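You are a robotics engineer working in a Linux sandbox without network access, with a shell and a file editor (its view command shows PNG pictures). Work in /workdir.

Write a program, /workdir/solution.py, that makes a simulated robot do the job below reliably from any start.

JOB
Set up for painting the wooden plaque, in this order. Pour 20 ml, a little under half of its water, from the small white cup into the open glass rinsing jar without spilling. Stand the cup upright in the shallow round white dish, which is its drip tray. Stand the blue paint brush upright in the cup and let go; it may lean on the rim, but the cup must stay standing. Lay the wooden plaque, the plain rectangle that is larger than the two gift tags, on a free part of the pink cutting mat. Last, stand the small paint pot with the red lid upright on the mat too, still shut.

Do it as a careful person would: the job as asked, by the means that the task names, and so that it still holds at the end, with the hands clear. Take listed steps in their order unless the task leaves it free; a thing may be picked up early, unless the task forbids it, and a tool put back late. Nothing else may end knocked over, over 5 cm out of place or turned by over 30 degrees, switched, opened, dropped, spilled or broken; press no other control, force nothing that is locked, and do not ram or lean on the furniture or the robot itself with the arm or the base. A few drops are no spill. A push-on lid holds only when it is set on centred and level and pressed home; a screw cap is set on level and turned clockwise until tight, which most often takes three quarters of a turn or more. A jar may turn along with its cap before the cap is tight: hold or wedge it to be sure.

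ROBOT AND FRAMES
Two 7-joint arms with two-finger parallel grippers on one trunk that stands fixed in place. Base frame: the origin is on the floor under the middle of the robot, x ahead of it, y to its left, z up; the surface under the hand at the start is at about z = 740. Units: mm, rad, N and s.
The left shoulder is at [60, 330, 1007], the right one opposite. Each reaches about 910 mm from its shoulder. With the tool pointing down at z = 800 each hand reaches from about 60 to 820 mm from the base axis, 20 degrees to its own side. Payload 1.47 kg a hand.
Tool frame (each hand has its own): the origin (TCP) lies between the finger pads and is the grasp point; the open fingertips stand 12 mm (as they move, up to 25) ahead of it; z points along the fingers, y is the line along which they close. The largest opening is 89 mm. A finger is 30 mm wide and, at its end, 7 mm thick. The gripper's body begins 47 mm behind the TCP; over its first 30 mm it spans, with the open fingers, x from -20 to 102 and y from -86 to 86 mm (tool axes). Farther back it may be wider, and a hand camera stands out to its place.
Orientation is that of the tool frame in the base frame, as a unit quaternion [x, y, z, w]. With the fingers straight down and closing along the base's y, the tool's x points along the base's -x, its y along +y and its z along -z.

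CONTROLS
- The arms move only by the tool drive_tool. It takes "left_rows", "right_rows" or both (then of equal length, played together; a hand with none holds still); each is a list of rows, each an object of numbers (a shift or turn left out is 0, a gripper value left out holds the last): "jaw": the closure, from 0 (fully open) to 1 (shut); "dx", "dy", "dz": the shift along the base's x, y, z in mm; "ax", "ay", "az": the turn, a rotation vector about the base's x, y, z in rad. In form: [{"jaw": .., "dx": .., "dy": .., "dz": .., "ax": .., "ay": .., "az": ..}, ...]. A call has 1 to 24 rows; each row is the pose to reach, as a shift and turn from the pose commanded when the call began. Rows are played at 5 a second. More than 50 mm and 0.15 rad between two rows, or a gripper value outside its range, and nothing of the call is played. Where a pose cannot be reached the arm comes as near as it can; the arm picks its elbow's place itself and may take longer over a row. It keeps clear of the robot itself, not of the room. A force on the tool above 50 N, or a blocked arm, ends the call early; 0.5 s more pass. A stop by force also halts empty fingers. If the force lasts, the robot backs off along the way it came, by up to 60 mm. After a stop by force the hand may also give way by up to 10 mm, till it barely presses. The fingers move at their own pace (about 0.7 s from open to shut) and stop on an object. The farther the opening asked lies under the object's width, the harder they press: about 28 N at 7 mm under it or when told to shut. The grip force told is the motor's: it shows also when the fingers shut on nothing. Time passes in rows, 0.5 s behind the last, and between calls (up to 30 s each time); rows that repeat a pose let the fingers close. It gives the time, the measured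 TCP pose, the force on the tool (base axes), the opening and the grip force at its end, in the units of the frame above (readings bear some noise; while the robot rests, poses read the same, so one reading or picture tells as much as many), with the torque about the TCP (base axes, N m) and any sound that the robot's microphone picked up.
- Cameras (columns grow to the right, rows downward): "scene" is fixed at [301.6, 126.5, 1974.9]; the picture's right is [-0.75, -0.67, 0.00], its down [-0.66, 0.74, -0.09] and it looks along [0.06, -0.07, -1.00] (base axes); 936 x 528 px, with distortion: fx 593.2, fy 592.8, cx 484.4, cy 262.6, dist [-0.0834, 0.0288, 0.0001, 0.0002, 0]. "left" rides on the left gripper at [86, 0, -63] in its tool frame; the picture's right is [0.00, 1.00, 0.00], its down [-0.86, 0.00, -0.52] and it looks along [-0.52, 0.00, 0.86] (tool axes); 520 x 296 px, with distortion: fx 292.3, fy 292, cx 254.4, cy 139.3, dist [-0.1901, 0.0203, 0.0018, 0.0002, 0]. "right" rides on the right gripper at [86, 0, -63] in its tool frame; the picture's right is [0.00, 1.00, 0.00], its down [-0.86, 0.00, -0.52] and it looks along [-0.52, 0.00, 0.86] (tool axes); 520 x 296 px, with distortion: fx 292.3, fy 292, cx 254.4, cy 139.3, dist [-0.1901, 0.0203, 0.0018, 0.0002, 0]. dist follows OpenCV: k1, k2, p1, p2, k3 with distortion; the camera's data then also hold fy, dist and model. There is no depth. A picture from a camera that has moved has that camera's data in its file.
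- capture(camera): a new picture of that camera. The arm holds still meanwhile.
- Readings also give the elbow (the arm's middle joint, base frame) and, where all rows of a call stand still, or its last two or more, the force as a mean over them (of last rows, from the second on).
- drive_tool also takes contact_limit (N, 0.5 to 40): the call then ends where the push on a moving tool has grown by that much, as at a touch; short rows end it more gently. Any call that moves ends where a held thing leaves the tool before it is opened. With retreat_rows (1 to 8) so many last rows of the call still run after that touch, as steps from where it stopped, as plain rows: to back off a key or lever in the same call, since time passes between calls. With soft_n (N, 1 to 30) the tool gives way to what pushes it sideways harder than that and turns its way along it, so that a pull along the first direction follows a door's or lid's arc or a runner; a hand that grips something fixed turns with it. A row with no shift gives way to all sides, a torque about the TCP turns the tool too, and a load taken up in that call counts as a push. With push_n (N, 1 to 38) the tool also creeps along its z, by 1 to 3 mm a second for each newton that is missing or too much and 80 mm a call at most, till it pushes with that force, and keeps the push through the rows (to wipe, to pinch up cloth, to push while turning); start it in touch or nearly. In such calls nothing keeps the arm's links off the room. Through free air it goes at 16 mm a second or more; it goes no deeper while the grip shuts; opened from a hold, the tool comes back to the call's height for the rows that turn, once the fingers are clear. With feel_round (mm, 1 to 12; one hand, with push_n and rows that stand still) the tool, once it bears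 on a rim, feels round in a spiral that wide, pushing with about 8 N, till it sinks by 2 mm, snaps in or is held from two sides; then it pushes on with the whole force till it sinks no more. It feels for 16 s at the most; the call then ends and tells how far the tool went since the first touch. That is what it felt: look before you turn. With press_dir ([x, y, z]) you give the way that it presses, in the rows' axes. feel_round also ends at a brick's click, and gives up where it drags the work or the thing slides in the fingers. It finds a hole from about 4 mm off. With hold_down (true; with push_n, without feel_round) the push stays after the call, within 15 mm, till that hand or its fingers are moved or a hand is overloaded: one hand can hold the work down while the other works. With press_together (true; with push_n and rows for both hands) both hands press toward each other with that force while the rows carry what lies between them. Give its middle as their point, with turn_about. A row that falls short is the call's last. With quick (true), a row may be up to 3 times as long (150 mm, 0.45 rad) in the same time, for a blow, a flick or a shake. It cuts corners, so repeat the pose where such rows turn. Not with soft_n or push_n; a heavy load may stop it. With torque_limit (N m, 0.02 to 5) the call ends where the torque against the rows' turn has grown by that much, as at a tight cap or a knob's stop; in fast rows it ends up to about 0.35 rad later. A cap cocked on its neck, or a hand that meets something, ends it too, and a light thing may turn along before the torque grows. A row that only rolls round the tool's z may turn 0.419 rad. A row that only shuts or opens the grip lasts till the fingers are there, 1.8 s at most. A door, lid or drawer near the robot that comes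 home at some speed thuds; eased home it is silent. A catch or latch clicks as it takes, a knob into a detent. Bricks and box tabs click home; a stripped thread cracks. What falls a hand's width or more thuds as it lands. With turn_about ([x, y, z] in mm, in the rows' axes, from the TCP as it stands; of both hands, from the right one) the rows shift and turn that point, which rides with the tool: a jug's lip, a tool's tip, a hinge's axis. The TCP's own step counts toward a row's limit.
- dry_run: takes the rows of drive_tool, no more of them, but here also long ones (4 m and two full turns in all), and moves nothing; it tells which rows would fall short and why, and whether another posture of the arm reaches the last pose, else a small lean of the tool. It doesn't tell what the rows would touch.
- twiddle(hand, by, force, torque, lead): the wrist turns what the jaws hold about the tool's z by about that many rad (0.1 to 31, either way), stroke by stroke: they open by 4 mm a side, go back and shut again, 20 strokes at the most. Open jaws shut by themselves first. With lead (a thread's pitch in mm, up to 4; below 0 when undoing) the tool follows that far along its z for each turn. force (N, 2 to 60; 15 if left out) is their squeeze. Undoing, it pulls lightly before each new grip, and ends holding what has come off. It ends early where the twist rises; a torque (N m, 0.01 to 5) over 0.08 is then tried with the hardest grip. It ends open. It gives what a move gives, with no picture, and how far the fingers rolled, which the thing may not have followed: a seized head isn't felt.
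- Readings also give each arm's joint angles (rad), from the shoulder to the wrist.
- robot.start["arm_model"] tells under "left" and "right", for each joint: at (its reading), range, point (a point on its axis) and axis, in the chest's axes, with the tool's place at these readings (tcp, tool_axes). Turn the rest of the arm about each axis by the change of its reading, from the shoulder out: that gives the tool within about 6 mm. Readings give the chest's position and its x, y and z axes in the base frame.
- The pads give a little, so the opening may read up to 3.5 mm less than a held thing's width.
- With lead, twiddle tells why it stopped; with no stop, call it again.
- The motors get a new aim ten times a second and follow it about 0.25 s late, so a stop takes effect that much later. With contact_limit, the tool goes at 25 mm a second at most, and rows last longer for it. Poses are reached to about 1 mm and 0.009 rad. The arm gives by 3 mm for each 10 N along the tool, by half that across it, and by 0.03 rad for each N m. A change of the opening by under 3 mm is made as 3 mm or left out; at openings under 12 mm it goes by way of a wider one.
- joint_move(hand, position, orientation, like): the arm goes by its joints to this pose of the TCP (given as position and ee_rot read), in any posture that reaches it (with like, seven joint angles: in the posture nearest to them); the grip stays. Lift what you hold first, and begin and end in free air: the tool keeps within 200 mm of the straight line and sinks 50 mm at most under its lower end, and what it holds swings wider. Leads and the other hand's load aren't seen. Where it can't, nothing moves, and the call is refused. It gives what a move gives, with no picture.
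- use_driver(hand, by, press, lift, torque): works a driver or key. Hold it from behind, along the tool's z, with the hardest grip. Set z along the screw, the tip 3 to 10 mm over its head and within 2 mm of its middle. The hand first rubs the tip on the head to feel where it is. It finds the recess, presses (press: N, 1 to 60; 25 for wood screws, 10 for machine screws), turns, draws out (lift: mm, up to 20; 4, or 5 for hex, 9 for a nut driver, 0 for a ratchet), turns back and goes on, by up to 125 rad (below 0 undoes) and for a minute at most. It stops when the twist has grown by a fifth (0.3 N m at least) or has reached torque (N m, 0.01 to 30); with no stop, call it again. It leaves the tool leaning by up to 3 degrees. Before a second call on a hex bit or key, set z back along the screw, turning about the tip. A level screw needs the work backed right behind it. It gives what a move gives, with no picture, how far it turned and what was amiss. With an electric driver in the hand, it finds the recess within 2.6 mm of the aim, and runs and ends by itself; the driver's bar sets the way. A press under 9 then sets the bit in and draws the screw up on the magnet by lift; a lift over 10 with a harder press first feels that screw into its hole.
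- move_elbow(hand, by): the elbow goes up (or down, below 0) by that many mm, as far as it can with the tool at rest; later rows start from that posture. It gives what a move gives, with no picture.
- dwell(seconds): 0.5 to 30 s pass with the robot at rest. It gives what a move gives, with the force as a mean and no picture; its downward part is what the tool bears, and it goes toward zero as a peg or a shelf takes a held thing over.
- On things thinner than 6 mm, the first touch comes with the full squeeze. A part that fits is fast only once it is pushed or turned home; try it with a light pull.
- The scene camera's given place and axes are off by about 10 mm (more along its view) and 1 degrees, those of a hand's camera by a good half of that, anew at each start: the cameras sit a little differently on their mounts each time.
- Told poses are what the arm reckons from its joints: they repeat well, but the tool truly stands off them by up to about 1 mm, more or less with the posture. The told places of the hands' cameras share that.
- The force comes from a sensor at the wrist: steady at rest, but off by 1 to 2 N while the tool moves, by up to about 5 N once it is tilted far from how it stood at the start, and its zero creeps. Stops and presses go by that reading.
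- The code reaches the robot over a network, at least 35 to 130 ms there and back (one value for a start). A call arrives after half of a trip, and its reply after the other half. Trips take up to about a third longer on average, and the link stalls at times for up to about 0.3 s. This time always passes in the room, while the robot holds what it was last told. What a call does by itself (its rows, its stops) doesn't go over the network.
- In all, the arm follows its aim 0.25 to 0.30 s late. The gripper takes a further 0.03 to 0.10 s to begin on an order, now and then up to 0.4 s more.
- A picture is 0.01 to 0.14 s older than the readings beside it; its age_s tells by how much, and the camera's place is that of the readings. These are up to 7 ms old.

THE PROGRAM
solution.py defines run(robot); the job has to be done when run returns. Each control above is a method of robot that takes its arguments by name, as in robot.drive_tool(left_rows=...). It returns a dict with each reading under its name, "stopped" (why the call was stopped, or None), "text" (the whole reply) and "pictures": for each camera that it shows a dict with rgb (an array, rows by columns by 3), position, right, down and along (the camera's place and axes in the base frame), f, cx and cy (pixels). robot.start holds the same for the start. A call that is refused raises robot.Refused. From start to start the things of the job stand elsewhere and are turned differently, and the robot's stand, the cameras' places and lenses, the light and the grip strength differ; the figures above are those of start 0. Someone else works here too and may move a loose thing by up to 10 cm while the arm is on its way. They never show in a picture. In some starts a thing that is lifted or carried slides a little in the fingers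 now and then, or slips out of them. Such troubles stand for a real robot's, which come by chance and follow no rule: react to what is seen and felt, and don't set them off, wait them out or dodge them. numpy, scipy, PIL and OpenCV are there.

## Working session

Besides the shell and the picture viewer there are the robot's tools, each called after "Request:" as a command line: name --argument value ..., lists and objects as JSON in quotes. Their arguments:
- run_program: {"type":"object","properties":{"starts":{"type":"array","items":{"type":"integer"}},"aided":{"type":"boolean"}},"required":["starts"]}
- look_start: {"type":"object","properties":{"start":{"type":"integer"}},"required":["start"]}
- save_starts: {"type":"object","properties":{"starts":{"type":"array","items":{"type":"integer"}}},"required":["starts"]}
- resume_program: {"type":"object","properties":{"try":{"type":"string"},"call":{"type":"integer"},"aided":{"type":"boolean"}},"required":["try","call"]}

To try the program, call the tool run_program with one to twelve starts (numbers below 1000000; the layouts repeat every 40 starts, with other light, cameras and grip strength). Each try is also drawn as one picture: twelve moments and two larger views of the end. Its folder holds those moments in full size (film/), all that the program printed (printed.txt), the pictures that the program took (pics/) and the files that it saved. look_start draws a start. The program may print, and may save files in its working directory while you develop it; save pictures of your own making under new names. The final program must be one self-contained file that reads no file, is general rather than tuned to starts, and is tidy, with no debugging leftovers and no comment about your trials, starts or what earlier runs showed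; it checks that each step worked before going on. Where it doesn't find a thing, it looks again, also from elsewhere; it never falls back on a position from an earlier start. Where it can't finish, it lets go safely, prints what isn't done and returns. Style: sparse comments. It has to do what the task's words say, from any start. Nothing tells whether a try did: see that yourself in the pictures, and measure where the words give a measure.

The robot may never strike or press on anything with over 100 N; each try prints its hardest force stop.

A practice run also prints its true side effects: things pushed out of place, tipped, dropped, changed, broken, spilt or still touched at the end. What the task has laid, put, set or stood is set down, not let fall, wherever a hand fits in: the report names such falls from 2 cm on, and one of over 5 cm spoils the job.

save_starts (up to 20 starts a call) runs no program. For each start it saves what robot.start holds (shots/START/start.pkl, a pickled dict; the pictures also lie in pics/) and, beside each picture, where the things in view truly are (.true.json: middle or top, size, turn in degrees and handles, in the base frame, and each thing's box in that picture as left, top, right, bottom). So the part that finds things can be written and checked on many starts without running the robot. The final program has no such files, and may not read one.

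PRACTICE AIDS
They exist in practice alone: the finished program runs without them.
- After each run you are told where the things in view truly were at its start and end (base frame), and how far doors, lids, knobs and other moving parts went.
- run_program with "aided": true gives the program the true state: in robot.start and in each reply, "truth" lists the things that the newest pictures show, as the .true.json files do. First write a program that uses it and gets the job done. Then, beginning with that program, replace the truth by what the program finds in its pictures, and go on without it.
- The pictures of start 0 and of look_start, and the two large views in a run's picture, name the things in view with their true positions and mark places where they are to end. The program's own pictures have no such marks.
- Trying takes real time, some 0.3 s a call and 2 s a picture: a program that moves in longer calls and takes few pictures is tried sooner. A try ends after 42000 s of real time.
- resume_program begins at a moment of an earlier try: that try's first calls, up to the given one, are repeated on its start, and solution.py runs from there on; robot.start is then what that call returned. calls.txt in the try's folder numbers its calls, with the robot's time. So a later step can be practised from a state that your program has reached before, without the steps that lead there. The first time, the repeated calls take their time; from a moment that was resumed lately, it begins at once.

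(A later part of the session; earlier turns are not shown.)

View /workdir/runs/033_start21/film.png

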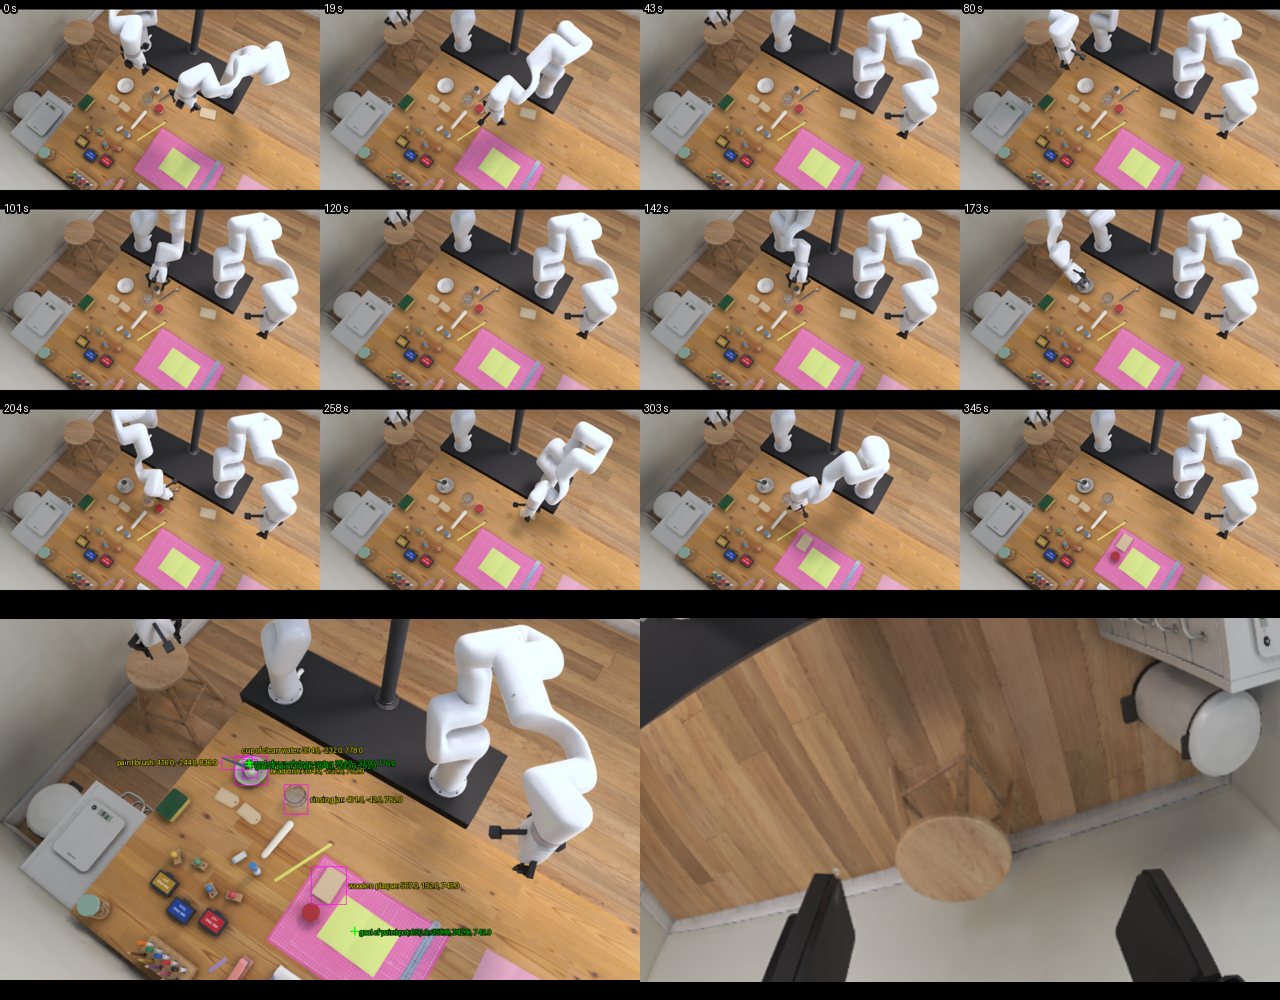

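```bash
cd /workdir/dev && cat p4_task.py
```

```text
# ---------------------------------------------------------------- the job

class Job:
    def __init__(self, robot):
        self.robot = robot
        self.hands = self.left, self.right = Hand(robot, "left"), Hand(robot, "right")
        self.leads = {name: [] for name in NAMES}
        self.base = dict.fromkeys(NAMES, TABLE)
        self.mat, self.tried = np.empty((0, 3)), []
        self.handle = self.depth_before = self.first_rim = None
        self.poured, self.aim = 0.0, AMOUNT

    def other(self, hand):
        return self.left if hand is self.right else self.right

    def held(self):
        return [hand.load.name for hand in self.hands if hand.load]

    # Knowing where things are

    def note(self, view, names=NAMES):
        """Take in what a view shows; gives the things that it shows for sure."""
        sure = {}
        for name in names:
            if name not in self.held() and not (name == "brush" and self.handle is not None):
                sightings = find(view, name, self.base[name])
                if sightings and sightings[0].score > SURE[name] and view.grain_size(sightings[0].at) < 1.7:
                    sure[name], self.leads[name] = sightings[0], sightings[:1]
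                elif not self.known(name):
                    doubtful = [s._replace(score=min(s.score, SURE[name])) for s in sightings]
                    self.leads[name] = sorted(self.leads[name] + doubtful, key=lambda s: -s.score)
        return sure

    def known(self, name):
        return next((lead for lead in self.leads[name] if lead.score > SURE[name]), None)

    def posts(self, hand, without=()):
        """What a hand has to keep clear of, as upright cylinders."""
        posts = [[*self.other(hand).pose.p[:2], np.inf, 125]]
        for name, leads in self.leads.items():
            if leads and name not in (*without, *self.held()):
                at, angle, _ = leads[0]
                if name in ROUND:
                    posts.append([*at, ROUND[name].radius])
                else:
                    runs, radius = ((-20, 20), 38) if name == "plaque" else (range(-85, 86, 17), 8)
                    posts += [[*(at + run * heading(angle)), radius] for run in runs]
        if self.handle is not None:
            posts += [[*point, 12] for point in self.handle]
        return np.array(posts)

    def survey(self, hand):
        """Look over the hand's side of the table from several sides, which also calibrates its camera."""
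        self.begin(hand)
        views = []
        for farther in (0, 40):
            for x, y, distance, yaw, lean in SURVEY:
                target = np.array([x + farther, hand.sign * y, TABLE])
                pose = hand.looking(target, distance, hand.sign * rad(yaw), rad(lean))
                if hand.can_follow([pose]):
                    hand.move(pose)
                    views.append(hand.view())
            mount = calibrate(views)
            if mount is not None:
                break
        else:
            raise Snag(f"the {hand.side} camera's pictures don't agree")
        hand.mount, points = mount, plane_grid(WORK_AREA, TABLE + MAT_TOP, 10.0)
        for view in views:
            view.correct(mount)
            self.note(view)
            self.mat = np.concatenate([self.mat, points[bare_mat(view, points)]])

    def look(self, hand, target, distance, lean=None, keep_off=None):
        """A view of a place; past the load, if there is one."""
        if lean is None:
            lean = hand.pose.lean if self.held() == ["cup"] else rad(20)
        yaws = [hand.pose.yaw, *hand.yaws(target, period=rad(30))]
        if keep_off is not None:
            yaws = [yaw for yaw in yaws if abs(wrapped(yaw - keep_off)) > 1]
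        aside = 0.25 * distance * (self.held() == ["brush"])
        self.approach(hand, [[hand.looking(target, distance, yaw, lean).aside(aside)] for yaw in yaws])
        return hand.view()

    def locate(self, hand, name):
        """A fresh, close sighting: first where the thing was last seen, then all over the table."""
        for target, distance in self.places_to_look(hand, name):
            try:
                sure = self.note(self.look(hand, target, distance))
                if name in sure and (distance > CLOSE or np.linalg.norm((sure[name].at - target)[:2]) > 50):
                    sure = self.note(self.look(hand, sure[name].at, CLOSE))
            except OutOfReach:
                continue
            if name in sure:
                return sure[name]
        raise (Snag if hand.load else OutOfReach)(f"the {hand.side} hand does not find the {name}")

    def recall(self, hand, name):
        return self.known(name) or self.locate(hand, name)

    def places_to_look(self, hand, name):
        tried = []

        def leads():
            for lead in self.leads[name][:1 if hand.load else 4]:
                if all(np.linalg.norm(lead.at - at) > 40 for at in tried):
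                    tried.append(lead.at)
                    yield from ((lead.at, distance) for distance in (CLOSE, FAR))

        yield from leads()
        self.leads[name] = [lead._replace(score=0.0) for lead in self.leads[name][:1]]
        if not hand.load:
            self.note(View(self.robot.capture(camera="scene")["pictures"]["scene"]), [name])
            yield from leads()
            last = tried[0] if tried else hand.pose.p
            grid = box((280, 520), hand.sign * np.arange(-170, 600, 160), [TABLE])
            for target in sorted(grid, key=lambda at: np.linalg.norm(at - last)):
                yield target, FAR
            yield from leads()

    # Getting about

    def route(self, hand, goal, then=()):
        """A way up, across and down to the goal that clears the known things and that the arm can follow."""
        start, shape, posts = hand.pose, hand.shape(), self.posts(hand)
        middle = Pose(*((a + b) / 2 for a, b in zip(start, goal)))
        floor = CRUISE if not hand.load and np.linalg.norm((goal.p - start.p)[:2]) > 60 else TABLE
        for low in sorted({max(pose.p[2], floor) for pose in (start, goal)}, reverse=True):
            for via in ([], [middle.shifted(110 * heading(hand.bearing(middle.p)))]):
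                for z in np.arange(low, low + 260, 10):
                    legs = [pose.at_height(max(z, pose.p[2])) for pose in (start, *via, goal)]
                    shapes = (pose.point(shape) for a, b in zip(legs, legs[1:]) for pose in between(a, b, 25, 0.25))
                    if all(clearance(points, posts) > 12 and points[:, 2].min() > TABLE + 15 for points in shapes):
                        way = [pose for pose in legs if min(np.linalg.norm(pose.p - e.p) for e in (start, goal)) > 2]
                        if hand.can_follow([*way, goal, *then]):
                            return [*way, goal]
                        break
        return None

    def approach(self, hand, plans, costs=None, shape=None, without=()):
        """Of several lists of poses, pick a roomy, easy and little tried one, and go to its first pose."""
        shape, posts = hand.shape() if shape is None else shape, self.posts(hand, without)
        ranked = []
        for k, plan in enumerate(plans):
            gap = hand.room(plan, shape, posts)
            if gap > 1:
                cost = (costs[k] if costs else 0) + 10 * sum(plan[0].gap_to(pose) < 12 for pose in self.tried)
                ranked.append((cost + hand.strain(plan[0]) + 3 * max(25 - gap, 0), k))
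        for _, k in sorted(ranked)[:24]:
            way = self.route(hand, plans[k][0], plans[k][1:])
            if way:
                self.tried.append(plans[k][0])
                hand.move(*way)
                return plans[k]
        raise OutOfReach(f"the {hand.side} hand has no free way")

    def withdraw(self, hand, goal):
        if np.linalg.norm(hand.pose.p - goal.p) > 10:
            if hand.pose.p[2] < FREE_AIR:
                inward = hand.ready.p - hand.pose.p
                plans = [[hand.pose._replace(lean=lean).shifted(share * inward).at_height(FREE_AIR + 5)]
                         for share in (0, 0.3, 0.6, 1) for lean in (hand.pose.lean, 0.0)]
                self.approach(hand, plans, [20 * k for k in range(len(plans))])
            hand.fold(goal)

    def begin(self, hand):
        """Start a step with the other hand out of the way and this one in an easy posture."""
        self.withdraw(self.other(hand), self.other(hand).rest)
        self.withdraw(hand, hand.ready)

    # Taking and leaving

    def grasps(self, hand, name, seen, anyhow=False):
        """The poses in which a thing can be taken, each with a cost."""
        if name == "cup":
            return [(holding([0, 0, 6], seen.at - 26 * UP, yaw, CUP_LEAN), 0) for yaw in hand.yaws(seen.at)]
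        if name == "pot":
            return [(Pose(seen.at - 10 * UP, yaw, rad(lean)), lean) for lean in (0, 20) for yaw in hand.yaws(seen.at)]
        if name == "plaque":
            period, choices = np.pi, product((0, -20, 20, -36, 36), (0, 20, -20), [0])
        elif anyhow:
            period, choices = np.pi, product((0, -35, 35, -65, 65), (0, 20, -20), [0])
        else:
            period, choices = 2 * np.pi, product((-5, -20), (30, 20), (0, -7, 7, -14, 14))
        foot, choices = np.r_[seen.at[:2], self.base[name]], np.array(list(choices))
        return [(holding([-15 * np.sign(lean), 0, tip_ahead(OPENING[name])], foot + along * heading(seen.angle),
                         yaw, rad(lean)), np.abs([along, lean, skew] - choices[0]) @ [1, 1, 3])
                for along, lean, skew in choices for yaw in hand.yaws(foot, seen.angle + np.pi + rad(skew), period)]

    def hover_over(self, hand, name, seen, anyhow):
        """Go above a grasp and see that the thing is still there; gives the grasp and the latest sighting."""
        seen_twice = False
        for _ in range(4):
            grasps, costs = zip(*self.grasps(hand, name, seen, anyhow))
            without = (name, "dish") if self.base[name] > TABLE + 5 else (name,)
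            _, grasp = self.approach(hand, [[g.shifted(HOVER[name] * UP), g] for g in grasps], costs,
                                     hand_shape(OPENING[name]), without)
            fresh = self.note(hand.view(), [name]).get(name)
            if fresh and np.linalg.norm(fresh.at - seen.at) < 8:
                turn = wrapped(2 * (fresh.angle - seen.angle)) / 2
                if abs(turn) < rad(6):
                    return grasp._replace(yaw=grasp.yaw + turn).shifted(fresh.at - seen.at), fresh
            if seen_twice and not fresh:
                return grasp, seen
            before, seen = seen, self.locate(hand, name)
            seen_twice = np.linalg.norm(seen.at - before.at) < 4
        raise Snag(f"the {name} is not where it was seen")

    def take(self, hand, name, seen, anyhow=False):
        """Shut the fingers on a thing, without lifting it; gives the middle of its top."""
        grasp, seen = self.hover_over(hand, name, seen, anyhow)
        hand.open_to(OPENING[name])
        if name in ROUND:
            hand.move(grasp.at_height(hand.pose.p[2]))
            for above in (45, 0):
                if hand.move(grasp.shifted(above * UP), step=15, touch=4):
                    raise Snag(f"the hand met something on its way to the {name}")
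                if name == "cup":
                    self.confirm(hand, name, seen.at)
        else:
            above = hand.feel_down(grasp)
            if above is None or above > 5:
                raise Snag(f"the fingertips did not find the table beside the {name}")
            hand.move(hand.pose.shifted(UP * (tip_ahead(WIDTH[name]) - tip_ahead(OPENING[name]) + 1)))
        hand.open_to(WIDTH[name] - 9)
        if not hand.grips(WIDTH[name]):
            raise Snag(f"the fingers missed the {name}")
        centre = seen.at - hand.R[:, 1] * hand.pose.local(seen.at)[1]
        hand.load = Load(name, hand.pose.local(body(name, centre, hand.pose.yaw)), WIDTH[name], hand.pose)
        return centre

    def confirm(self, hand, name, at):
        """The middle of a round thing's top, which may be partly hidden; it has to be where it was seen."""
        centre, share = fit_rim(hand.view(), name, at)
        if share < 0.25 or np.linalg.norm(centre - at) > 6:
            raise Moved(f"the {name} is not where it was seen")
        return centre

    def bring_to(self, hand, name, plan):
        """Carry the load to a round thing. The plan gives the arguments of an approach to the thing's top."""
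        for again in range(4):
            seen = self.locate(hand, name) if again else self.recall(hand, name)
            yaw = self.approach(hand, *plan(seen.at))[0].yaw
            try:
                return self.confirm(hand, name, seen.at), yaw
            except Moved as snag:
                self.setback(snag)
        raise Snag(f"the {name} does not stay where it is seen")

    def lower(self, hand, pose, slack):
        """Lower the load till it rests, which has to be about where the pose says."""
        above = hand.feel_down(pose)
        if above is None or above > slack:
            raise Snag(f"the {hand.load.name} did not come to rest at the right height")

    def release(self, hand, way=UP):
        name, hand.load = hand.load.name, None
        hand.open_to(min(WIDTH[name] + 20, OPENING[name]))
        hand.move(hand.pose.shifted(60 * way), step=20)
        hand.open_to(FULL_OPENING)

    def move_to(self, hand, centre, places, period):
        """Set a thing just taken down at one of the places: a cost, the middle of its top and a yaw, up to a period."""
        name, top, lean = hand.load.name, hand.pose.local(centre), hand.pose.lean
        hand.move(hand.pose.shifted(CARRY * UP), step=15)
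        poses, costs = zip(*[(holding(top, at, yaw, lean), cost)
                             for cost, at, angle in places for yaw in hand.yaws(at, angle, period)])
        _, goal = self.approach(hand, [[pose.shifted(CARRY * UP), pose] for pose in poses], costs,
                                hand_shape(WIDTH[name] + 18))
        self.lower(hand, goal, 30)
        self.leads[name] = [Sighting(goal.point(top), goal.yaw, 1.0)]
        self.release(hand)

    def recover(self, hand):
        """Put any load back where it came from and get the hand clear."""
        hand.straighten()
        if hand.load:
            source = hand.load.source
            self.approach(hand, [[source.shifted(45 * UP)]], without=NAMES)
            hand.move(source.shifted(-7 * UP), step=5, touch=3)
            self.release(hand)
        elif hand.pose.p[2] < CRUISE - 30:
            hand.open_to(hand.opening + 12)
            hand.move(hand.pose.at_height(CRUISE - 25), step=20)
        if hand.opening < FULL_OPENING - 4:
            hand.open_to(FULL_OPENING)
        self.withdraw(hand, hand.rest)

    # The cup

    def read_level(self, hand, seen):
        """The depth of the water below the rim of the standing cup."""
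        depths = []
        for lean in (0, 10, 5):
< truncated lines 297-304 >
...pth in depths if depth]
            if len(depths) > 1 and abs(depths[-1] - depths[-2]) < 1.5:
                return np.mean(depths[-2:]), seen
        raise Snag("the water level in the cup is unclear")

    def cup_in_hand(self, hand, most):
        """The middle of the held cup's rim in the tool frame, and the lean of the hand at which it is upright.
        As it slides the cup may swivel about the fingertips, by so much at the most."""
        view, frame = hand.view(masked=False), Pose(np.zeros(3), 0.0, CUP_LEAN).R.T
        rim, share = fit_held_rim(view, hand.R @ frame, hand.pose.point(hand.load.shape[:12].mean(0)))
        rim = hand.pose.local(rim)
        if self.first_rim is None:
            self.first_rim = rim
        back, _, up = (rim - self.first_rim) @ frame
        if share < 0.25 or abs(back / CUP_LEVER) > most or abs(up) > 14:
            raise Snag("the cup shifted in the fingers")
        upright = Pose(np.zeros(3), 0.0, CUP_LEAN - min(back, abs(up)) / CUP_LEVER)
        hand.load = hand.load._replace(shape=upright.local(body("cup", upright.point(rim), 0.0)))
        return rim, upright.lean

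    def lift_cup(self, hand, seen):
        self.take(hand, "cup", seen)
        self.first_rim = None
        self.cup_in_hand(hand, POUR_SWIVEL)
        hand.move(hand.pose.shifted(CARRY * UP), step=11)

    def tip_cup(self, hand, depth):
        """Tilt the cup about its lip, low over the middle of the jar, and right it again.
        The last drops run back along the cup, so the lip moves forward for them."""
        def lip_over(jar, yaw, angle, beyond=POUR_AIM):
            lip = rim + ROUND["cup"].radius * np.array([np.cos(upright), 0, np.sin(upright)])
            wall = min(ROUND["cup"].height, (JAR_NECK + beyond) / max(np.sin(angle), 0.1))
            return holding(lip, jar - beyond * heading(yaw) + (wall * np.cos(angle) + 6) * UP, yaw, upright - angle)

        def plan(jar):
            low = np.r_[jar[:2], TABLE + CARRY - 6]
            return [[lip_over(low + 60 * heading(yaw), yaw, 0.0), lip_over(jar, yaw, 0.0), lip_over(jar, yaw, tilt)]
                    for yaw in hand.yaws(jar)], None, None, ["jar"]

        tilt = tilt_to_pour(self.aim - self.poured, depth)
        rim, upright = self.cup_in_hand(hand, POUR_SWIVEL)
        jar, yaw = self.bring_to(hand, "jar", plan)
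        hand.move(hand.pose.at_height(lip_over(jar, yaw, 0.0).p[2] + 8))
        jar = self.confirm(hand, "jar", jar)
        rim, upright = self.cup_in_hand(hand, POUR_SWIVEL)
        try:
            hand.move(*[lip_over(jar, yaw, angle) for angle in np.linspace(0, DRY_TILT, 8)])
            self.confirm(hand, "jar", jar)
            rim, upright = self.cup_in_hand(hand, POUR_SWIVEL)
            rows = np.arange(POUR_ROWS[-1]) + 1
            angles = np.interp(rows, POUR_ROWS, (DRY_TILT, tilt, tilt, DRY_TILT))
            beyonds = np.interp(rows, POUR_ROWS[1:3], (POUR_AIM, DRIP_AIM))
            self.depth_before, self.aim = depth, self.aim + TOP_UP
            hand.follow([lip_over(jar, yaw, angle, beyond) for angle, beyond in zip(angles, beyonds)])
        finally:
            angles = np.arange(upright - hand.pose.lean, 0, -rad(7))[1:]
            hand.follow([lip_over(jar, yaw, angle, DRIP_AIM) for angle in (*angles, 0.0)])

    def stand_cup(self, hand):
        def standing(dish, yaw):
            return holding(rim, np.r_[dish[:2], TABLE + DISH_FLOOR + ROUND["cup"].height], yaw, upright)

        def plan(dish):
            poses = [standing(dish, yaw) for yaw in hand.yaws(dish)]
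            return [[pose.shifted(50 * UP), pose] for pose in poses], None, hand.shape(60), ["dish"]

        rim, upright = self.cup_in_hand(hand, CARRY_SWIVEL)
        dish, yaw = self.bring_to(hand, "dish", plan)
        rim, upright = self.cup_in_hand(hand, CARRY_SWIVEL)
        self.lower(hand, standing(dish, yaw), 12)
        self.confirm(hand, "dish", dish)
        self.base["cup"], self.leads["cup"] = TABLE + DISH_FLOOR, [Sighting(standing(dish, yaw).point(rim), 0.0, 1.0)]
        self.release(hand)
        return self.locate(hand, "cup")

    def off_dish(self, cup):
        return np.linalg.norm((cup.at - self.leads["dish"][0].at)[:2])

    def pour_and_stand(self, hand):
        self.begin(hand)
        for name in ("jar", "dish"):
            self.recall(hand, name)
        cup = self.locate(hand, "cup")
        base = TABLE + DISH_FLOOR * (self.off_dish(cup) < ROUND["dish"].radius)
        if base != self.base["cup"]:
            self.base["cup"] = base
            cup = self.locate(hand, "cup")
        for _ in range(4):
            depth, cup = self.read_level(hand, cup)
            if self.depth_before is not None:
                self.poured += ML_PER_MM * (depth - self.depth_before)
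                self.depth_before = None
            short = self.poured < AMOUNT - SHORTFALL
            if not short and self.off_dish(cup) < 15:
                return
            self.lift_cup(hand, cup)
            if short:
                self.tip_cup(hand, depth)
            cup = self.stand_cup(hand)
        raise Snag("too little water left the cup")

    # The brush

    def brush_in_hand(self, hand, pinch, axis):
        """The held brush's tip in the tool frame; it may have slid along its axis, but not swivelled."""
        ends, score = brush_marks(hand.view(masked=False), hand.pose.point(pinch), hand.R @ axis,
                                  np.arange(-20.0, 130.0, 0.5))
        length = ends.mean() + (BRUSH_HEAD + BRISTLES) / 2
        if score < 0.45 or length < 75 or abs(ends[1] - ends[0] - (BRUSH_HEAD - BRISTLES)) > 3:
            raise Snag("the brush shifted in the fingers")
        return pinch + length * axis

    def shift_brush(self, hand):
        """Lay the brush, which lies badly for the right hand, a little way off among the other things."""
        self.begin(hand)
        seen = self.locate(hand, "brush")
        points = np.concatenate([body(name, *lead[:2]) for name in NAMES if (lead := self.known(name))])
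        posts, shape = self.posts(self.right, ["brush"])[1:], hand_shape(OPENING["brush"])
        moves = [(np.linalg.norm(shift) / 4 + 15 * abs(turn), seen.at + shift, turn)
                 for shift in box(*[range(-140, 141, 28)] * 2, [0]) for turn in rad(np.arange(-150, 181, 30))
                 if turn or np.linalg.norm(shift) > 50]

        def suits(place):
            brush = body("brush", *place[:2])
            return (np.all((brush > points.min(0) - 1) & (brush < points.max(0) + 1)) and clearance(brush, posts) > 25
                    and any(self.right.room([grasp.shifted(130 * UP), grasp], shape, posts) > 15
                            for grasp, cost in self.grasps(self.right, "brush", place) if not cost))

        places = list(islice((move for move in sorted(moves, key=lambda move: move[0])
                              if suits(seen._replace(at=move[1], angle=seen.angle + move[2]))), 16))
        if not places:
            raise Snag("there is no better place for the brush")
        centre = self.take(hand, "brush", seen, anyhow=True)
        self.move_to(hand, centre, [(cost, at, hand.pose.yaw + turn) for cost, at, turn in places], 2 * np.pi)

    def take_brush(self):
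        self.begin(self.right)
        self.recall(self.right, "cup")
        return self.take(self.right, "brush", self.locate(self.right, "brush"))

    def stand_brush(self, helper):
        def tip_at(rim, yaw, ahead, above):
            return holding(tip, rim - ahead * heading(yaw) + above * UP, yaw, BRUSH_SLANT - pitch)

        def plan(rim):
            yaws, pots = hand.yaws(rim), [lead.at for lead in self.leads["pot"][:1]]
            costs = [sum(max(170 - np.linalg.norm((rim + 70 * heading(yaw) - pot)[:2]), 0) / 3 for pot in pots)
                     for yaw in yaws]
            plans = [[tip_at(rim, yaw, 55, 14).aside(40), tip_at(rim, yaw, 9, 3 - CUP_DEPTH)] for yaw in yaws]
            return plans, costs, hand_shape(OPENING["brush"])

        hand = self.right
        if self.handle is not None and self.brush_stands():
            return
        try:
            centre = self.take_brush()
        except OutOfReach:
            self.shift_brush(helper)
            centre = self.take_brush()
        axis, middle, pitch = hand.pose.front @ hand.R, hand.pose.local(centre), np.pi / 2 - hand.pose.lean
        pinch = middle + axis * (-9 - middle[0]) / axis[0]
        hand.move(hand.pose.shifted(30 * UP), step=15)
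        tip = self.brush_in_hand(hand, pinch, axis)
        rim, yaw = self.bring_to(hand, "cup", plan)
        tip = self.brush_in_hand(hand, pinch, axis)
        hand.move(tip_at(rim, yaw, -4, 14), step=15)
        try:
            hand.move(tip_at(rim, yaw, 9, 3 - CUP_DEPTH), step=5, touch=3)
            if hand.pose.point(tip)[2] > rim[2] - 40:
                raise Snag("the brush met something on its way into the cup")
            self.confirm(hand, "cup", rim)
        except Snag:
            hand.move(tip_at(rim, yaw, -4, 20), step=10)
            raise
        self.handle = rim + np.linspace(0, 115, 6)[:, None] * (UP + 0.55 * heading(yaw))
        self.release(hand, -hand.R[:, 2])
        if not self.brush_stands():
            raise Snag("the brush is not standing in the cup")

    def brush_stands(self):
        """Whether views from two sides show the cup upright with the brush in it."""
        hand, rim = self.right, self.leads["cup"][0].at
        views = [self.look(hand, rim + 30 * UP, 290, rad(10))]
        for _ in range(3):
            views = [views[-1], self.look(hand, rim + 30 * UP, 290, rad(10), keep_off=hand.pose.yaw)]
            fitted, share = max((fit_rim(view, "cup", rim) for view in views), key=lambda fit: fit[1])
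            line, score = standing_brush(views, fitted)
            if share > 0.5 and score > 0.5:
                self.handle = line[8:]
                return True
        self.handle = None
        return False

    # The mat

    def spots_on_mat(self, hand, name):
        """The best free places for a thing: with room all round, and near the arm."""
        if name == "plaque":
            outline, angles = plaque_outline(0.0, 6)[0].reshape(-1, 3), rad(np.arange(0, 180, 10))
            outline = np.concatenate([outline, box((-0.5, 0.5), (-0.5, 0.5), [0]) * PLAQUE])
        else:
            outline, angles = circle(20) * ROUND[name].radius, [0.0]
        if len(self.mat) < 100:
            self.survey(hand)
        if len(self.mat) < 100:
            raise OutOfReach(f"the {hand.side} hand does not find the mat")
        target = np.median(self.mat, 0) - [40, 0, 0]
        views = [self.look(hand, target, FAR, rad(15))]
        views.append(self.look(hand, target, FAR, rad(15), keep_off=hand.pose.yaw))
        spots = free_spots(views, outline, angles)
        if not spots:
            self.mat = self.mat[:0]
            raise Snag(f"the mat has no room for the {name}")
        rated = [(2 * max(22 - margin, 0) + np.linalg.norm(at - hand.shoulder) / 15, at, angle)
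                 for at, angle, margin in spots]
        best = []
        for cost, at, angle in sorted(rated, key=lambda spot: spot[0]):
            if len(best) < 8 and all(np.linalg.norm(at - spot[1]) > 25 for spot in best):
                best.append((cost, at, angle))
        return best

    def put_on_mat(self, hand, name):
        self.begin(hand)
        spots = self.spots_on_mat(hand, name)
        centre = self.take(hand, name, self.locate(hand, name))
        height = (centre[2] - self.base[name]) * UP
        self.move_to(hand, centre, [(cost, at + height, angle) for cost, at, angle in spots],
                     np.pi if name == "plaque" else rad(30))
        self.base[name] = TABLE + MAT_TOP
        if not self.on_mat(hand, name):
            raise Snag(f"the {name} is not on a free part of the mat")

    def on_mat(self, hand, name):
        """Whether a close view shows the thing the right way up with bare mat all round it."""
        view = self.look(hand, self.leads[name][0].at, CLOSE)
        seen = self.note(view, [name]).get(name)
        if not seen:
            return False
        if name == "plaque":
            points, normals = plaque_outline(seen.angle, 12)
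            ring = (points + 4 * normals).reshape(-1, 3)
        else:
            ring = circle(48) * (ROUND[name].radius + 4)
        ring += np.r_[seen.at[:2], TABLE + MAT_TOP]
        view.hide(body(name, seen.at, seen.angle))
        return bare_mat(view, ring).sum() >= max(0.85 * np.isfinite(view.sample(ring, "red")).sum(), 12)

    # The whole

    def setback(self, snag):
        print(f"Setback: {snag}")
        if isinstance(snag, Slipped):
            last = self.leads[snag.name][0]
            self.leads[snag.name] = [Sighting(np.r_[snag.place[:2], last.at[2]], last.angle, 0.0)]

    def review(self, hand):
        """See that what was done earlier still holds, and redo what doesn't."""
        self.begin(self.right)
        if not self.brush_stands():
            self.stand_brush(hand)
        self.begin(self.left)
        for name in ("plaque", "pot"):
            if not self.on_mat(self.left, name):
                self.put_on_mat(self.left, name)

    def attempt(self, step, hand, *arguments, tries=8):
        """Do a step. After a setback start it afresh, with the other hand if this one can't get there."""
        self.tried = []
        for left in reversed(range(tries)):
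            try:
                if hand.mount is None:
                    self.survey(hand)
                return step(hand, *arguments)
            except (Snag, self.robot.Refused) as snag:
                self.setback(snag)
                self.clear_up()
                if not left:
                    raise
                if isinstance(snag, OutOfReach):
                    hand = self.other(hand)

    def clear_up(self):
        for hand in sorted(self.hands, key=lambda hand: not hand.load):
            for _ in range(3):
                try:
                    self.recover(hand)
                    break
                except (Snag, self.robot.Refused) as snag:
                    self.setback(snag)


def run(robot):
    job = Job(robot)
    steps = [("looking over the table", job.begin, job.left),
             ("pouring 20 ml and standing the cup in the dish", job.pour_and_stand, job.right),
             ("standing the brush in the cup", job.stand_brush, job.right),
             ("laying the plaque on the mat", job.put_on_mat, job.left, "plaque"),
             ("standing the pot on the mat", job.put_on_mat, job.left, "pot"),
             ("checking that it all holds", job.review, job.right)]
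    try:
        while steps:
            job.attempt(*steps[0][1:])
            steps.pop(0)
        print(f"Done; about {job.poured:.1f} ml poured.")
    except (Snag, robot.Refused):
        print("Not done: " + ", ".join(what for what, *_ in steps))
    finally:
        job.clear_up()
```

```bash
cd /workdir/runs/033_start21 && ls . pics | head -120 && cut -c1-200 calls.txt | sed -n 40,150p
```

```text
.:
calls.txt
film
film.png
pics
printed.txt
solution.py

pics:
000_left.json
000_left.png
000_right.json
000_right.png
000_scene.json
000_scene.png
006_left.json
006_left.png
010_left.json
010_left.png
013_left.json
013_left.png
017_left.json
017_left.png
020_left.json
020_left.png
024_left.json
024_left.png
034_right.json
034_right.png
038_right.json
038_right.png
042_right.json
042_right.png
045_right.json
045_right.png
049_right.json
049_right.png
052_right.json
052_right.png
057_right.json
057_right.png
061_right.json
061_right.png
064_right.json
064_right.png
069_right.json
069_right.png
074_right.json
074_right.png
076_right.json
076_right.png
078_right.json
078_right.png
081_right.json
081_right.png
099_right.json
099_right.png
102_right.json
102_right.png
106_right.json
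106_right.png
109_right.json
109_right.png
114_right.json
114_right.png
116_right.json
116_right.png
118_right.json
118_right.png
120_right.json
120_right.png
125_right.json
125_right.png
127_right.json
127_right.png
128_right.json
128_right.png
130_right.json
130_right.png
131_right.json
131_right.png
135_right.json
135_right.png
138_right.json
138_right.png
139_right.json
139_right.png
144_right.json
144_right.png
150_right.json
150_right.png
154_right.json
154_right.png
157_right.json
157_right.png
164_right.json
164_right.png
167_right.json
167_right.png
176_right.json
176_right.png
179_right.json
179_right.png
180_right.json
180_right.png
184_right.json
184_right.png
190_right.json
190_right.png
194_right.json
194_right.png
199_left.json
199_left.png
202_left.json
202_left.png
206_left.json
206_left.png
209_left.json
209_left.png
229_left.json
40 62.0 s capture
41 62.1 s dry_run
42 64.9 s drive_tool
43 65.0 s capture
44 79.8 s joint_move
45 80.0 s dry_run
46 83.3 s drive_tool
47 83.4 s capture
48 84.7 s dry_run
49 87.9 s drive_tool
50 88.1 s capture
51 88.3 s dry_run
52 89.6 s drive_tool
53 89.8 s capture
54 90.0 s dry_run
55 95.6 s drive_tool
56 96.6 s drive_tool
57 96.7 s capture
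58 98.0 s drive_tool
59 98.9 s drive_tool
60 101.0 s drive_tool
61 101.1 s capture
62 103.6 s drive_tool
63 103.8 s capture
64 105.3 s drive_tool
65 105.4 s capture
66 107.0 s drive_tool
67 107.2 s capture
68 108.3 s dwell
69 108.5 s dry_run
70 109.4 s drive_tool
71 110.8 s drive_tool
72 111.9 s drive_tool
73 113.4 s drive_tool
74 114.5 s drive_tool
75 114.7 s dry_run
76 116.2 s drive_tool
77 120.1 s joint_move
78 121.2 s dwell
79 124.0 s joint_move
80 124.2 s dry_run
81 126.6 s drive_tool
82 126.8 s capture
83 128.2 s dry_run
84 132.1 s drive_tool
85 132.2 s capture
86 132.4 s dry_run
87 133.9 s drive_tool
88 134.1 s capture
89 134.3 s dry_run
90 137.1 s drive_tool
91 137.2 s capture
92 138.4 s drive_tool
93 139.3 s drive_tool
94 141.7 s drive_tool
95 141.9 s capture
96 144.4 s drive_tool
97 144.5 s capture
98 145.8 s drive_tool
99 146.0 s capture
100 147.6 s drive_tool
101 147.7 s capture
102 147.9 s dry_run
103 153.4 s drive_tool
104 154.5 s drive_tool
105 154.6 s capture
106 155.9 s drive_tool
107 156.1 s capture
108 156.2 s capture
109 159.2 s drive_tool
110 159.3 s capture
111 159.4 s capture
112 164.0 s drive_tool
113 165.7 s drive_tool
114 165.8 s capture
115 166.1 s dry_run
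116 169.6 s drive_tool
117 169.7 s capture
118 169.9 s capture
119 170.8 s drive_tool
120 173.2 s drive_tool
121 175.1 s drive_tool
122 175.2 s capture
123 176.3 s drive_tool
124 177.8 s drive_tool
125 179.1 s drive_tool
126 179.2 s dry_run
127 181.3 s drive_tool
128 181.5 s capture
129 182.6 s dry_run
130 183.9 s drive_tool
131 184.1 s capture
132 184.4 s dry_run
133 185.7 s drive_tool
134 185.8 s capture
135 186.1 s dry_run
136 187.6 s drive_tool
137 189.8 s joint_move
138 190.0 s dry_run
139 193.1 s drive_tool
140 193.2 s capture
141 194.0 s dry_run
142 196.5 s drive_tool
143 196.7 s capture
144 198.1 s drive_tool
145 199.0 s drive_tool
146 202.2 s drive_tool
147 203.9 s drive_tool
148 204.8 s drive_tool
149 206.1 s drive_tool
150 207.4 s drive_tool
```

```bash
cd /workdir/dev && sed -n 290,310p p4_task.py && cat p2_measure.py && cat multi.py tail.py
```

```text
    # The cup

    def read_level(self, hand, seen):
        """The depth of the water below the rim of the standing cup."""
        depths = []
        for lean in (0, 10, 5):
            view = self.look(hand, seen.at, 135, rad(lean))
            fresh = self.note(view, ["cup"]).get("cup")
            if fresh:
                away = fresh.at - view.p
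                spokes = heading(np.arctan2(away[1], away[0]) + np.linspace(-0.65, 0.65, 60))
                depths.append(water_depth(view, fresh.at, UP, spokes))
            seen = fresh or self.locate(hand, "cup")
            depths = [depth for depth in depths if depth]
            if len(depths) > 1 and abs(depths[-1] - depths[-2]) < 1.5:
                return np.mean(depths[-2:]), seen
        raise Snag("the water level in the cup is unclear")

    def cup_in_hand(self, hand, most):
        """The middle of the held cup's rim in the tool frame, and the lean of the hand at which it is upright.


# ---------------------------------------------------------------- measuring

def water_depth(view, rim, axis, spokes):
    """How far below the rim the cup's wall turns cool in colour, where the water begins; None if unclear."""
    depths = np.arange(5.0, CUP_DEPTH - 3, 0.25)
    wall = rim + spokes[:, None] * CUP_BORE - depths[:, None] * axis
    sight = view.p - wall
    opening = wall + sight * (depths / (sight @ axis))[..., None]
    pale = np.where(np.linalg.norm(opening - rim, axis=-1) < CUP_BORE - 1, view.sample(wall, "pale"), np.nan)
    warmth = np.r_[0, -np.cumsum(np.nan_to_num(mean_of_known(np.diff(pale))))]
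    depth, strength = edge_offsets(warmth, depths, 0.8)
    return float(depth) if strength > 0.012 else None


def fit_held_rim(view, frame, rim):
    """The middle of the held cup's rim, searched for round a guess, and the share of the rim that fits."""
    guesses = rim + box(np.arange(-9, 9.1, 1), np.arange(-3, 3.1, 1), np.arange(-30, 9, 1.5)) @ frame.T
    spokes, axis = circle(48) @ frame.T, frame[:, 2]
    bright, dim = (view.sample(guesses[:, None] + spokes * r, "white") for r in (CUP_BORE + 0.8, CUP_BORE - 1.2))
    rim = guesses[np.nansum(np.clip(np.minimum(bright - dim, bright) / 0.3, -1, 1), 1).argmax()]
    for reach in (2.5, 1.5):
        spokes, offsets = circle(120) @ frame.T, np.linspace(-reach, reach, 41)
        found, strength = edge_offsets(-view.sample(rim + spokes[:, None] * (CUP_BORE + offsets)[:, None], "white"),
                                       offsets, 0.35)
        good = strength > 0.02
        if good.sum() < 30:
            return rim, 0.0
        rays = rim + spokes[good] * (CUP_BORE + found[good])[:, None] - view.p

        def misfit(middle):
            hits = view.p + rays * ((middle - view.p) @ axis / (rays @ axis))[:, None]
            return np.linalg.norm(hits - middle, axis=1) - CUP_BORE

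        fit = optimize.least_squares(misfit, rim, loss="cauchy", f_scale=0.1)
        rim = fit.x
    return rim, (np.abs(fit.fun) < 0.3).sum() / len(spokes)


def tilt_to_pour(amount, depth):
    """The tilt that pours an amount from a depth below the rim. Some is held back, and a share runs too late."""
    x = np.linspace(-1, 1, 201)
    tilts = rad(np.arange(10, 85, 0.25))
    water = np.clip(CUP_DEPTH - np.tan(tilts)[:, None] * (x + 1) * CUP_BORE, 0, None)
    depths = CUP_DEPTH - np.average(water, 1, np.sqrt(1 - x * x))
    return np.interp(depth + amount / ML_PER_MM / IN_TIME + HELD_BACK, depths, tilts)


def standing_brush(views, rim):
    """The axis of a brush that leans in the cup, as points from its foot up, and how well the views show it."""
    run = np.linspace(0, BRUSH_LENGTH, 24)[:, None]
    lines = np.array([rim - CUP_DEPTH * UP - way * foot + run * (way * np.sin(tilt) + UP * np.cos(tilt))
                      for way in circle(120) for foot in (12, 17) for tilt in rad(np.arange(20, 36, 1.5))])
    scores = [mean_of_known(np.clip(-view.sample(lines[:, 9:21], "red") / 0.15, -1, 1), 1) for view in views]
    score = np.nan_to_num(np.min(scores, 0), nan=-1)
    return lines[score.argmax()], score.max()


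def bare_mat(view, points):
    red, pink = view.sample(points, "red"), view.sample(points, "pink")
    return (red > 0.33) & (pink > 0.15) & (pink > 0.35 * red)


def free_spots(views, outline, angles):
    """Places on the bare mat for an outline, as (middle, angle, margin all round)."""
    step, area = 2.0, (WORK_AREA[0], WORK_AREA[1] + 200, *WORK_AREA[2:])
    points = plane_grid(area, TABLE + MAT_TOP, step)
    bare = ndimage.binary_closing(np.any([bare_mat(view, points) for view in views], 0), iterations=2)
    room = ndimage.distance_transform_edt(bare) * step
    cells = np.argwhere(room[::2, ::2] > np.linalg.norm(outline, axis=1).min()) * 2
    spots = []
    for angle in angles:
        turned = Rotation.from_rotvec(UP * angle).apply(outline)[:, :2] / step
        margins = ndimage.map_coordinates(room, (cells[:, None] + turned).transpose(2, 0, 1), order=1).min(1)
        spots += [(points[i, j], angle, margin) for (i, j), margin in zip(cells, margins) if margin > 4]
    return spots
import sys,pickle,numpy as np,cv2
ims=[]
for a in sys.argv[2:]:
    run,idx=a.split(':'); S=pickle.load(open(f'/workdir/runs/{run}/shots.pkl','rb'))
    for i in map(int,idx.split(',')):
        s=S[i]; im=cv2.resize(s['pic']['rgb'][...,::-1],(520,296)).copy(); cv2.putText(im,f"{run} {i} {s['cam']} {s['tag']}",(4,14),0,.45,(0,255,255),1); ims.append(im)
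c=min(3,len(ims))
while len(ims)%c: ims.append(ims[0]*0)
cv2.imwrite(sys.argv[1],np.vstack([np.hstack(ims[i:i+c]) for i in range(0,len(ims),c)]))


# ======== dev instrumentation
import pickle, time, traceback, functools
np.set_printoptions(precision=1, suppress=True, linewidth=200)
LOG = open("log.txt", "w"); SHOTS = []; DEPTH = [0]; CLOCK = [0.0]; TRUTH = {}
TN = {'cup': 'cup of clean water', 'jar': 'rinsing jar', 'dish': 'bead dish', 'pot': 'paint pot lid', 'plaque': 'wooden plaque', 'brush': 'paint brush'}
def fmt(x):
    if isinstance(x, Pose): return f"<{x.p.round().astype(int)} y{np.degrees(x.yaw):.0f} l{np.degrees(x.lean):.0f}>"
    if isinstance(x, Sighting): return f"S({x.at} a{np.degrees(x.angle):.0f} s{x.score:.2f})"
    if isinstance(x, Hand): return x.side[0].upper()
    if isinstance(x, (View, Job)): return ""
    if isinstance(x, dict): return "{" + ",".join(f"{k}:{fmt(v)}" for k, v in x.items()) + "}"
    if isinstance(x, (list, tuple)): return "[" + " ".join(map(fmt, x)) + "]" if len(x) < 5 else f"[{len(x)}..{fmt(x[-1])}]"
    if isinstance(x, np.ndarray): return str(x) if x.size < 7 else f"arr{x.shape}"
    if isinstance(x, (float, np.floating)): return f"{x:.2f}"
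    return str(x)
def log(*a): print(f"{CLOCK[0]:6.1f}", " " * DEPTH[0] + " ".join(map(str, a)), file=LOG, flush=True)
def trace(owner, name, args=True, enter=False):
    f = owner[name] if isinstance(owner, dict) else getattr(owner, name)
    def g(*a, **k):
        s = name + ("(" + " ".join(fmt(x) for x in a) + (fmt(k) if k else "") + ")" if args else "")
        if enter: log(">", s)
        DEPTH[0] += 1
        try: r = f(*a, **k)
        except Exception as e:
            DEPTH[0] -= 1; log("!!", s, repr(e)); raise
        DEPTH[0] -= 1
        if not enter or r is not None: log(s if not enter else "< " + name, "=", fmt(r))
        return r
    owner.__setitem__(name, g) if isinstance(owner, dict) else setattr(owner, name, g)
for n in "survey locate take lower recover read_level tip_cup pour_and_stand stand_cup shift_brush stand_brush brush_stands put_on_mat on_mat review".split(): trace(Job, n, enter=True)
for n in "note confirm cup_in_hand brush_in_hand spots_on_mat".split(): trace(Job, n)
trace(Job, "approach", False)
for n in "water_depth fit_held_rim standing_brush calibrate tilt_to_pour".split(): trace(globals(), n, False)
class Spy:
    def __init__(s, robot): s.r = robot; s.start = robot.start; s.Refused = robot.Refused; s.job = None
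    def __getattr__(s, name):
        def call(**k):
            t0 = time.time(); r = getattr(s.r, name)(**k); CLOCK[0] = r.get("time_s", CLOCK[0])
            if name == "capture":
                cam = k["camera"]; h = getattr(s.job, cam, None)
                SHOTS.append(dict(tag=traceback.extract_stack()[-3].name + "/" + traceback.extract_stack()[-4].name, cam=cam, pic=r["pictures"][cam], truth=r.get("truth"),
                                  **(dict(p=h.pose.p, R=h.R, w=h.opening, mount=h.mount, pose=tuple(h.pose)) if h else {})))
                moved = []
                for t in r.get("truth") or []:
                    c = np.array(t.get("centre", t.get("top")), float); o = TRUTH.get(t["name"])
                    if o is not None and t["name"] in TN.values() and (np.linalg.norm(c - o[0]) > 1.5 or abs(t["tilt"] - o[1]) > 1):
                        moved.append(f"{t['name']}@{c} tilt{t['tilt']} yaw{t['yaw']}" + (f" rel{h.pose.local(c)}" if h and h.load else ""))
                    TRUTH[t["name"]] = c, t.get("tilt", 0)
                log("pic", len(SHOTS) - 1, cam, *moved)
            elif name == "dry_run":
                if "would fall short" in r["text"]: log("dry no:", r["text"].replace("\n", " | ")[:230])
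            else:
                side = "left" if "left_rows" in k or k.get("hand") == "left" else "right"; rows = k.get(side + "_rows", [])
                log(name[:5], side[0].upper(), len(rows), k.get("contact_limit", ""), np.array(r[side + "_position"]), "w", r[side + "_width"], "l%.2f" % np.degrees((lambda R: np.arctan2(R[2, 0], -R[2, 2]))(Rotation.from_quat(r[side + "_ee_rot"]).as_matrix())), "j", np.array(r[side + "_joint angles"]),
                    *(["F", r[side + "_ft_force"], r["stopped"][:90]] if r["stopped"] else []), *[l for l in r["text"].split("\n") if "sound" in l or "hear" in l], f"{time.time() - t0:.0f}s" if time.time() - t0 > 5 else "")
            return r
        return call
_init = Job.__init__
def _keep(self, robot): robot.job = self; _init(self, robot)
Job.__init__ = _keep
_run = run
def run(robot):
    try: _run(Spy(robot))
    except Exception:
        log(traceback.format_exc()); print(traceback.format_exc()[-600:])
    finally: pickle.dump(SHOTS, open("shots.pkl", "wb"))
```

```bash
cd /workdir/runs/033_start21 && cat printed.txt; cat pics/128_right.json; python - <<'E'
import cv2,numpy as np
ids=[57,61,64,69,74,76,78,81,99,102,106,109,114,116,118,120,125,127,128,130,131,135,138,139,144,150,154,157]
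ims=[]
for i in ids:
    im=cv2.imread(f'pics/{i:03d}_right.png'); im=cv2.resize(im,(390,222)); cv2.putText(im,str(i),(4,16),0,.6,(0,255,255),2); ims.append(im)
c=4
cv2.imwrite('/tmp/m.png',np.vstack([np.hstack(ims[i:i+c]) for i in range(0,len(ims),c)]))
E
```

```text
Setback: the cup shifted in the fingers
Done; about 24.6 ml poured.
{"position": [399.4, -98.1, 981.2], "right": [1.0, -0.0002, 0.0034], "down": [0.0003, -0.9881, -0.1533], "along": [0.0035, 0.1533, -0.9881], "f": 292.3, "cx": 254.4, "cy": 139.3, "fy": 292.0, "dist": [-0.1901, 0.0203, 0.0018, 0.0002, 0], "model": "radial", "age_s": 0.046}
```

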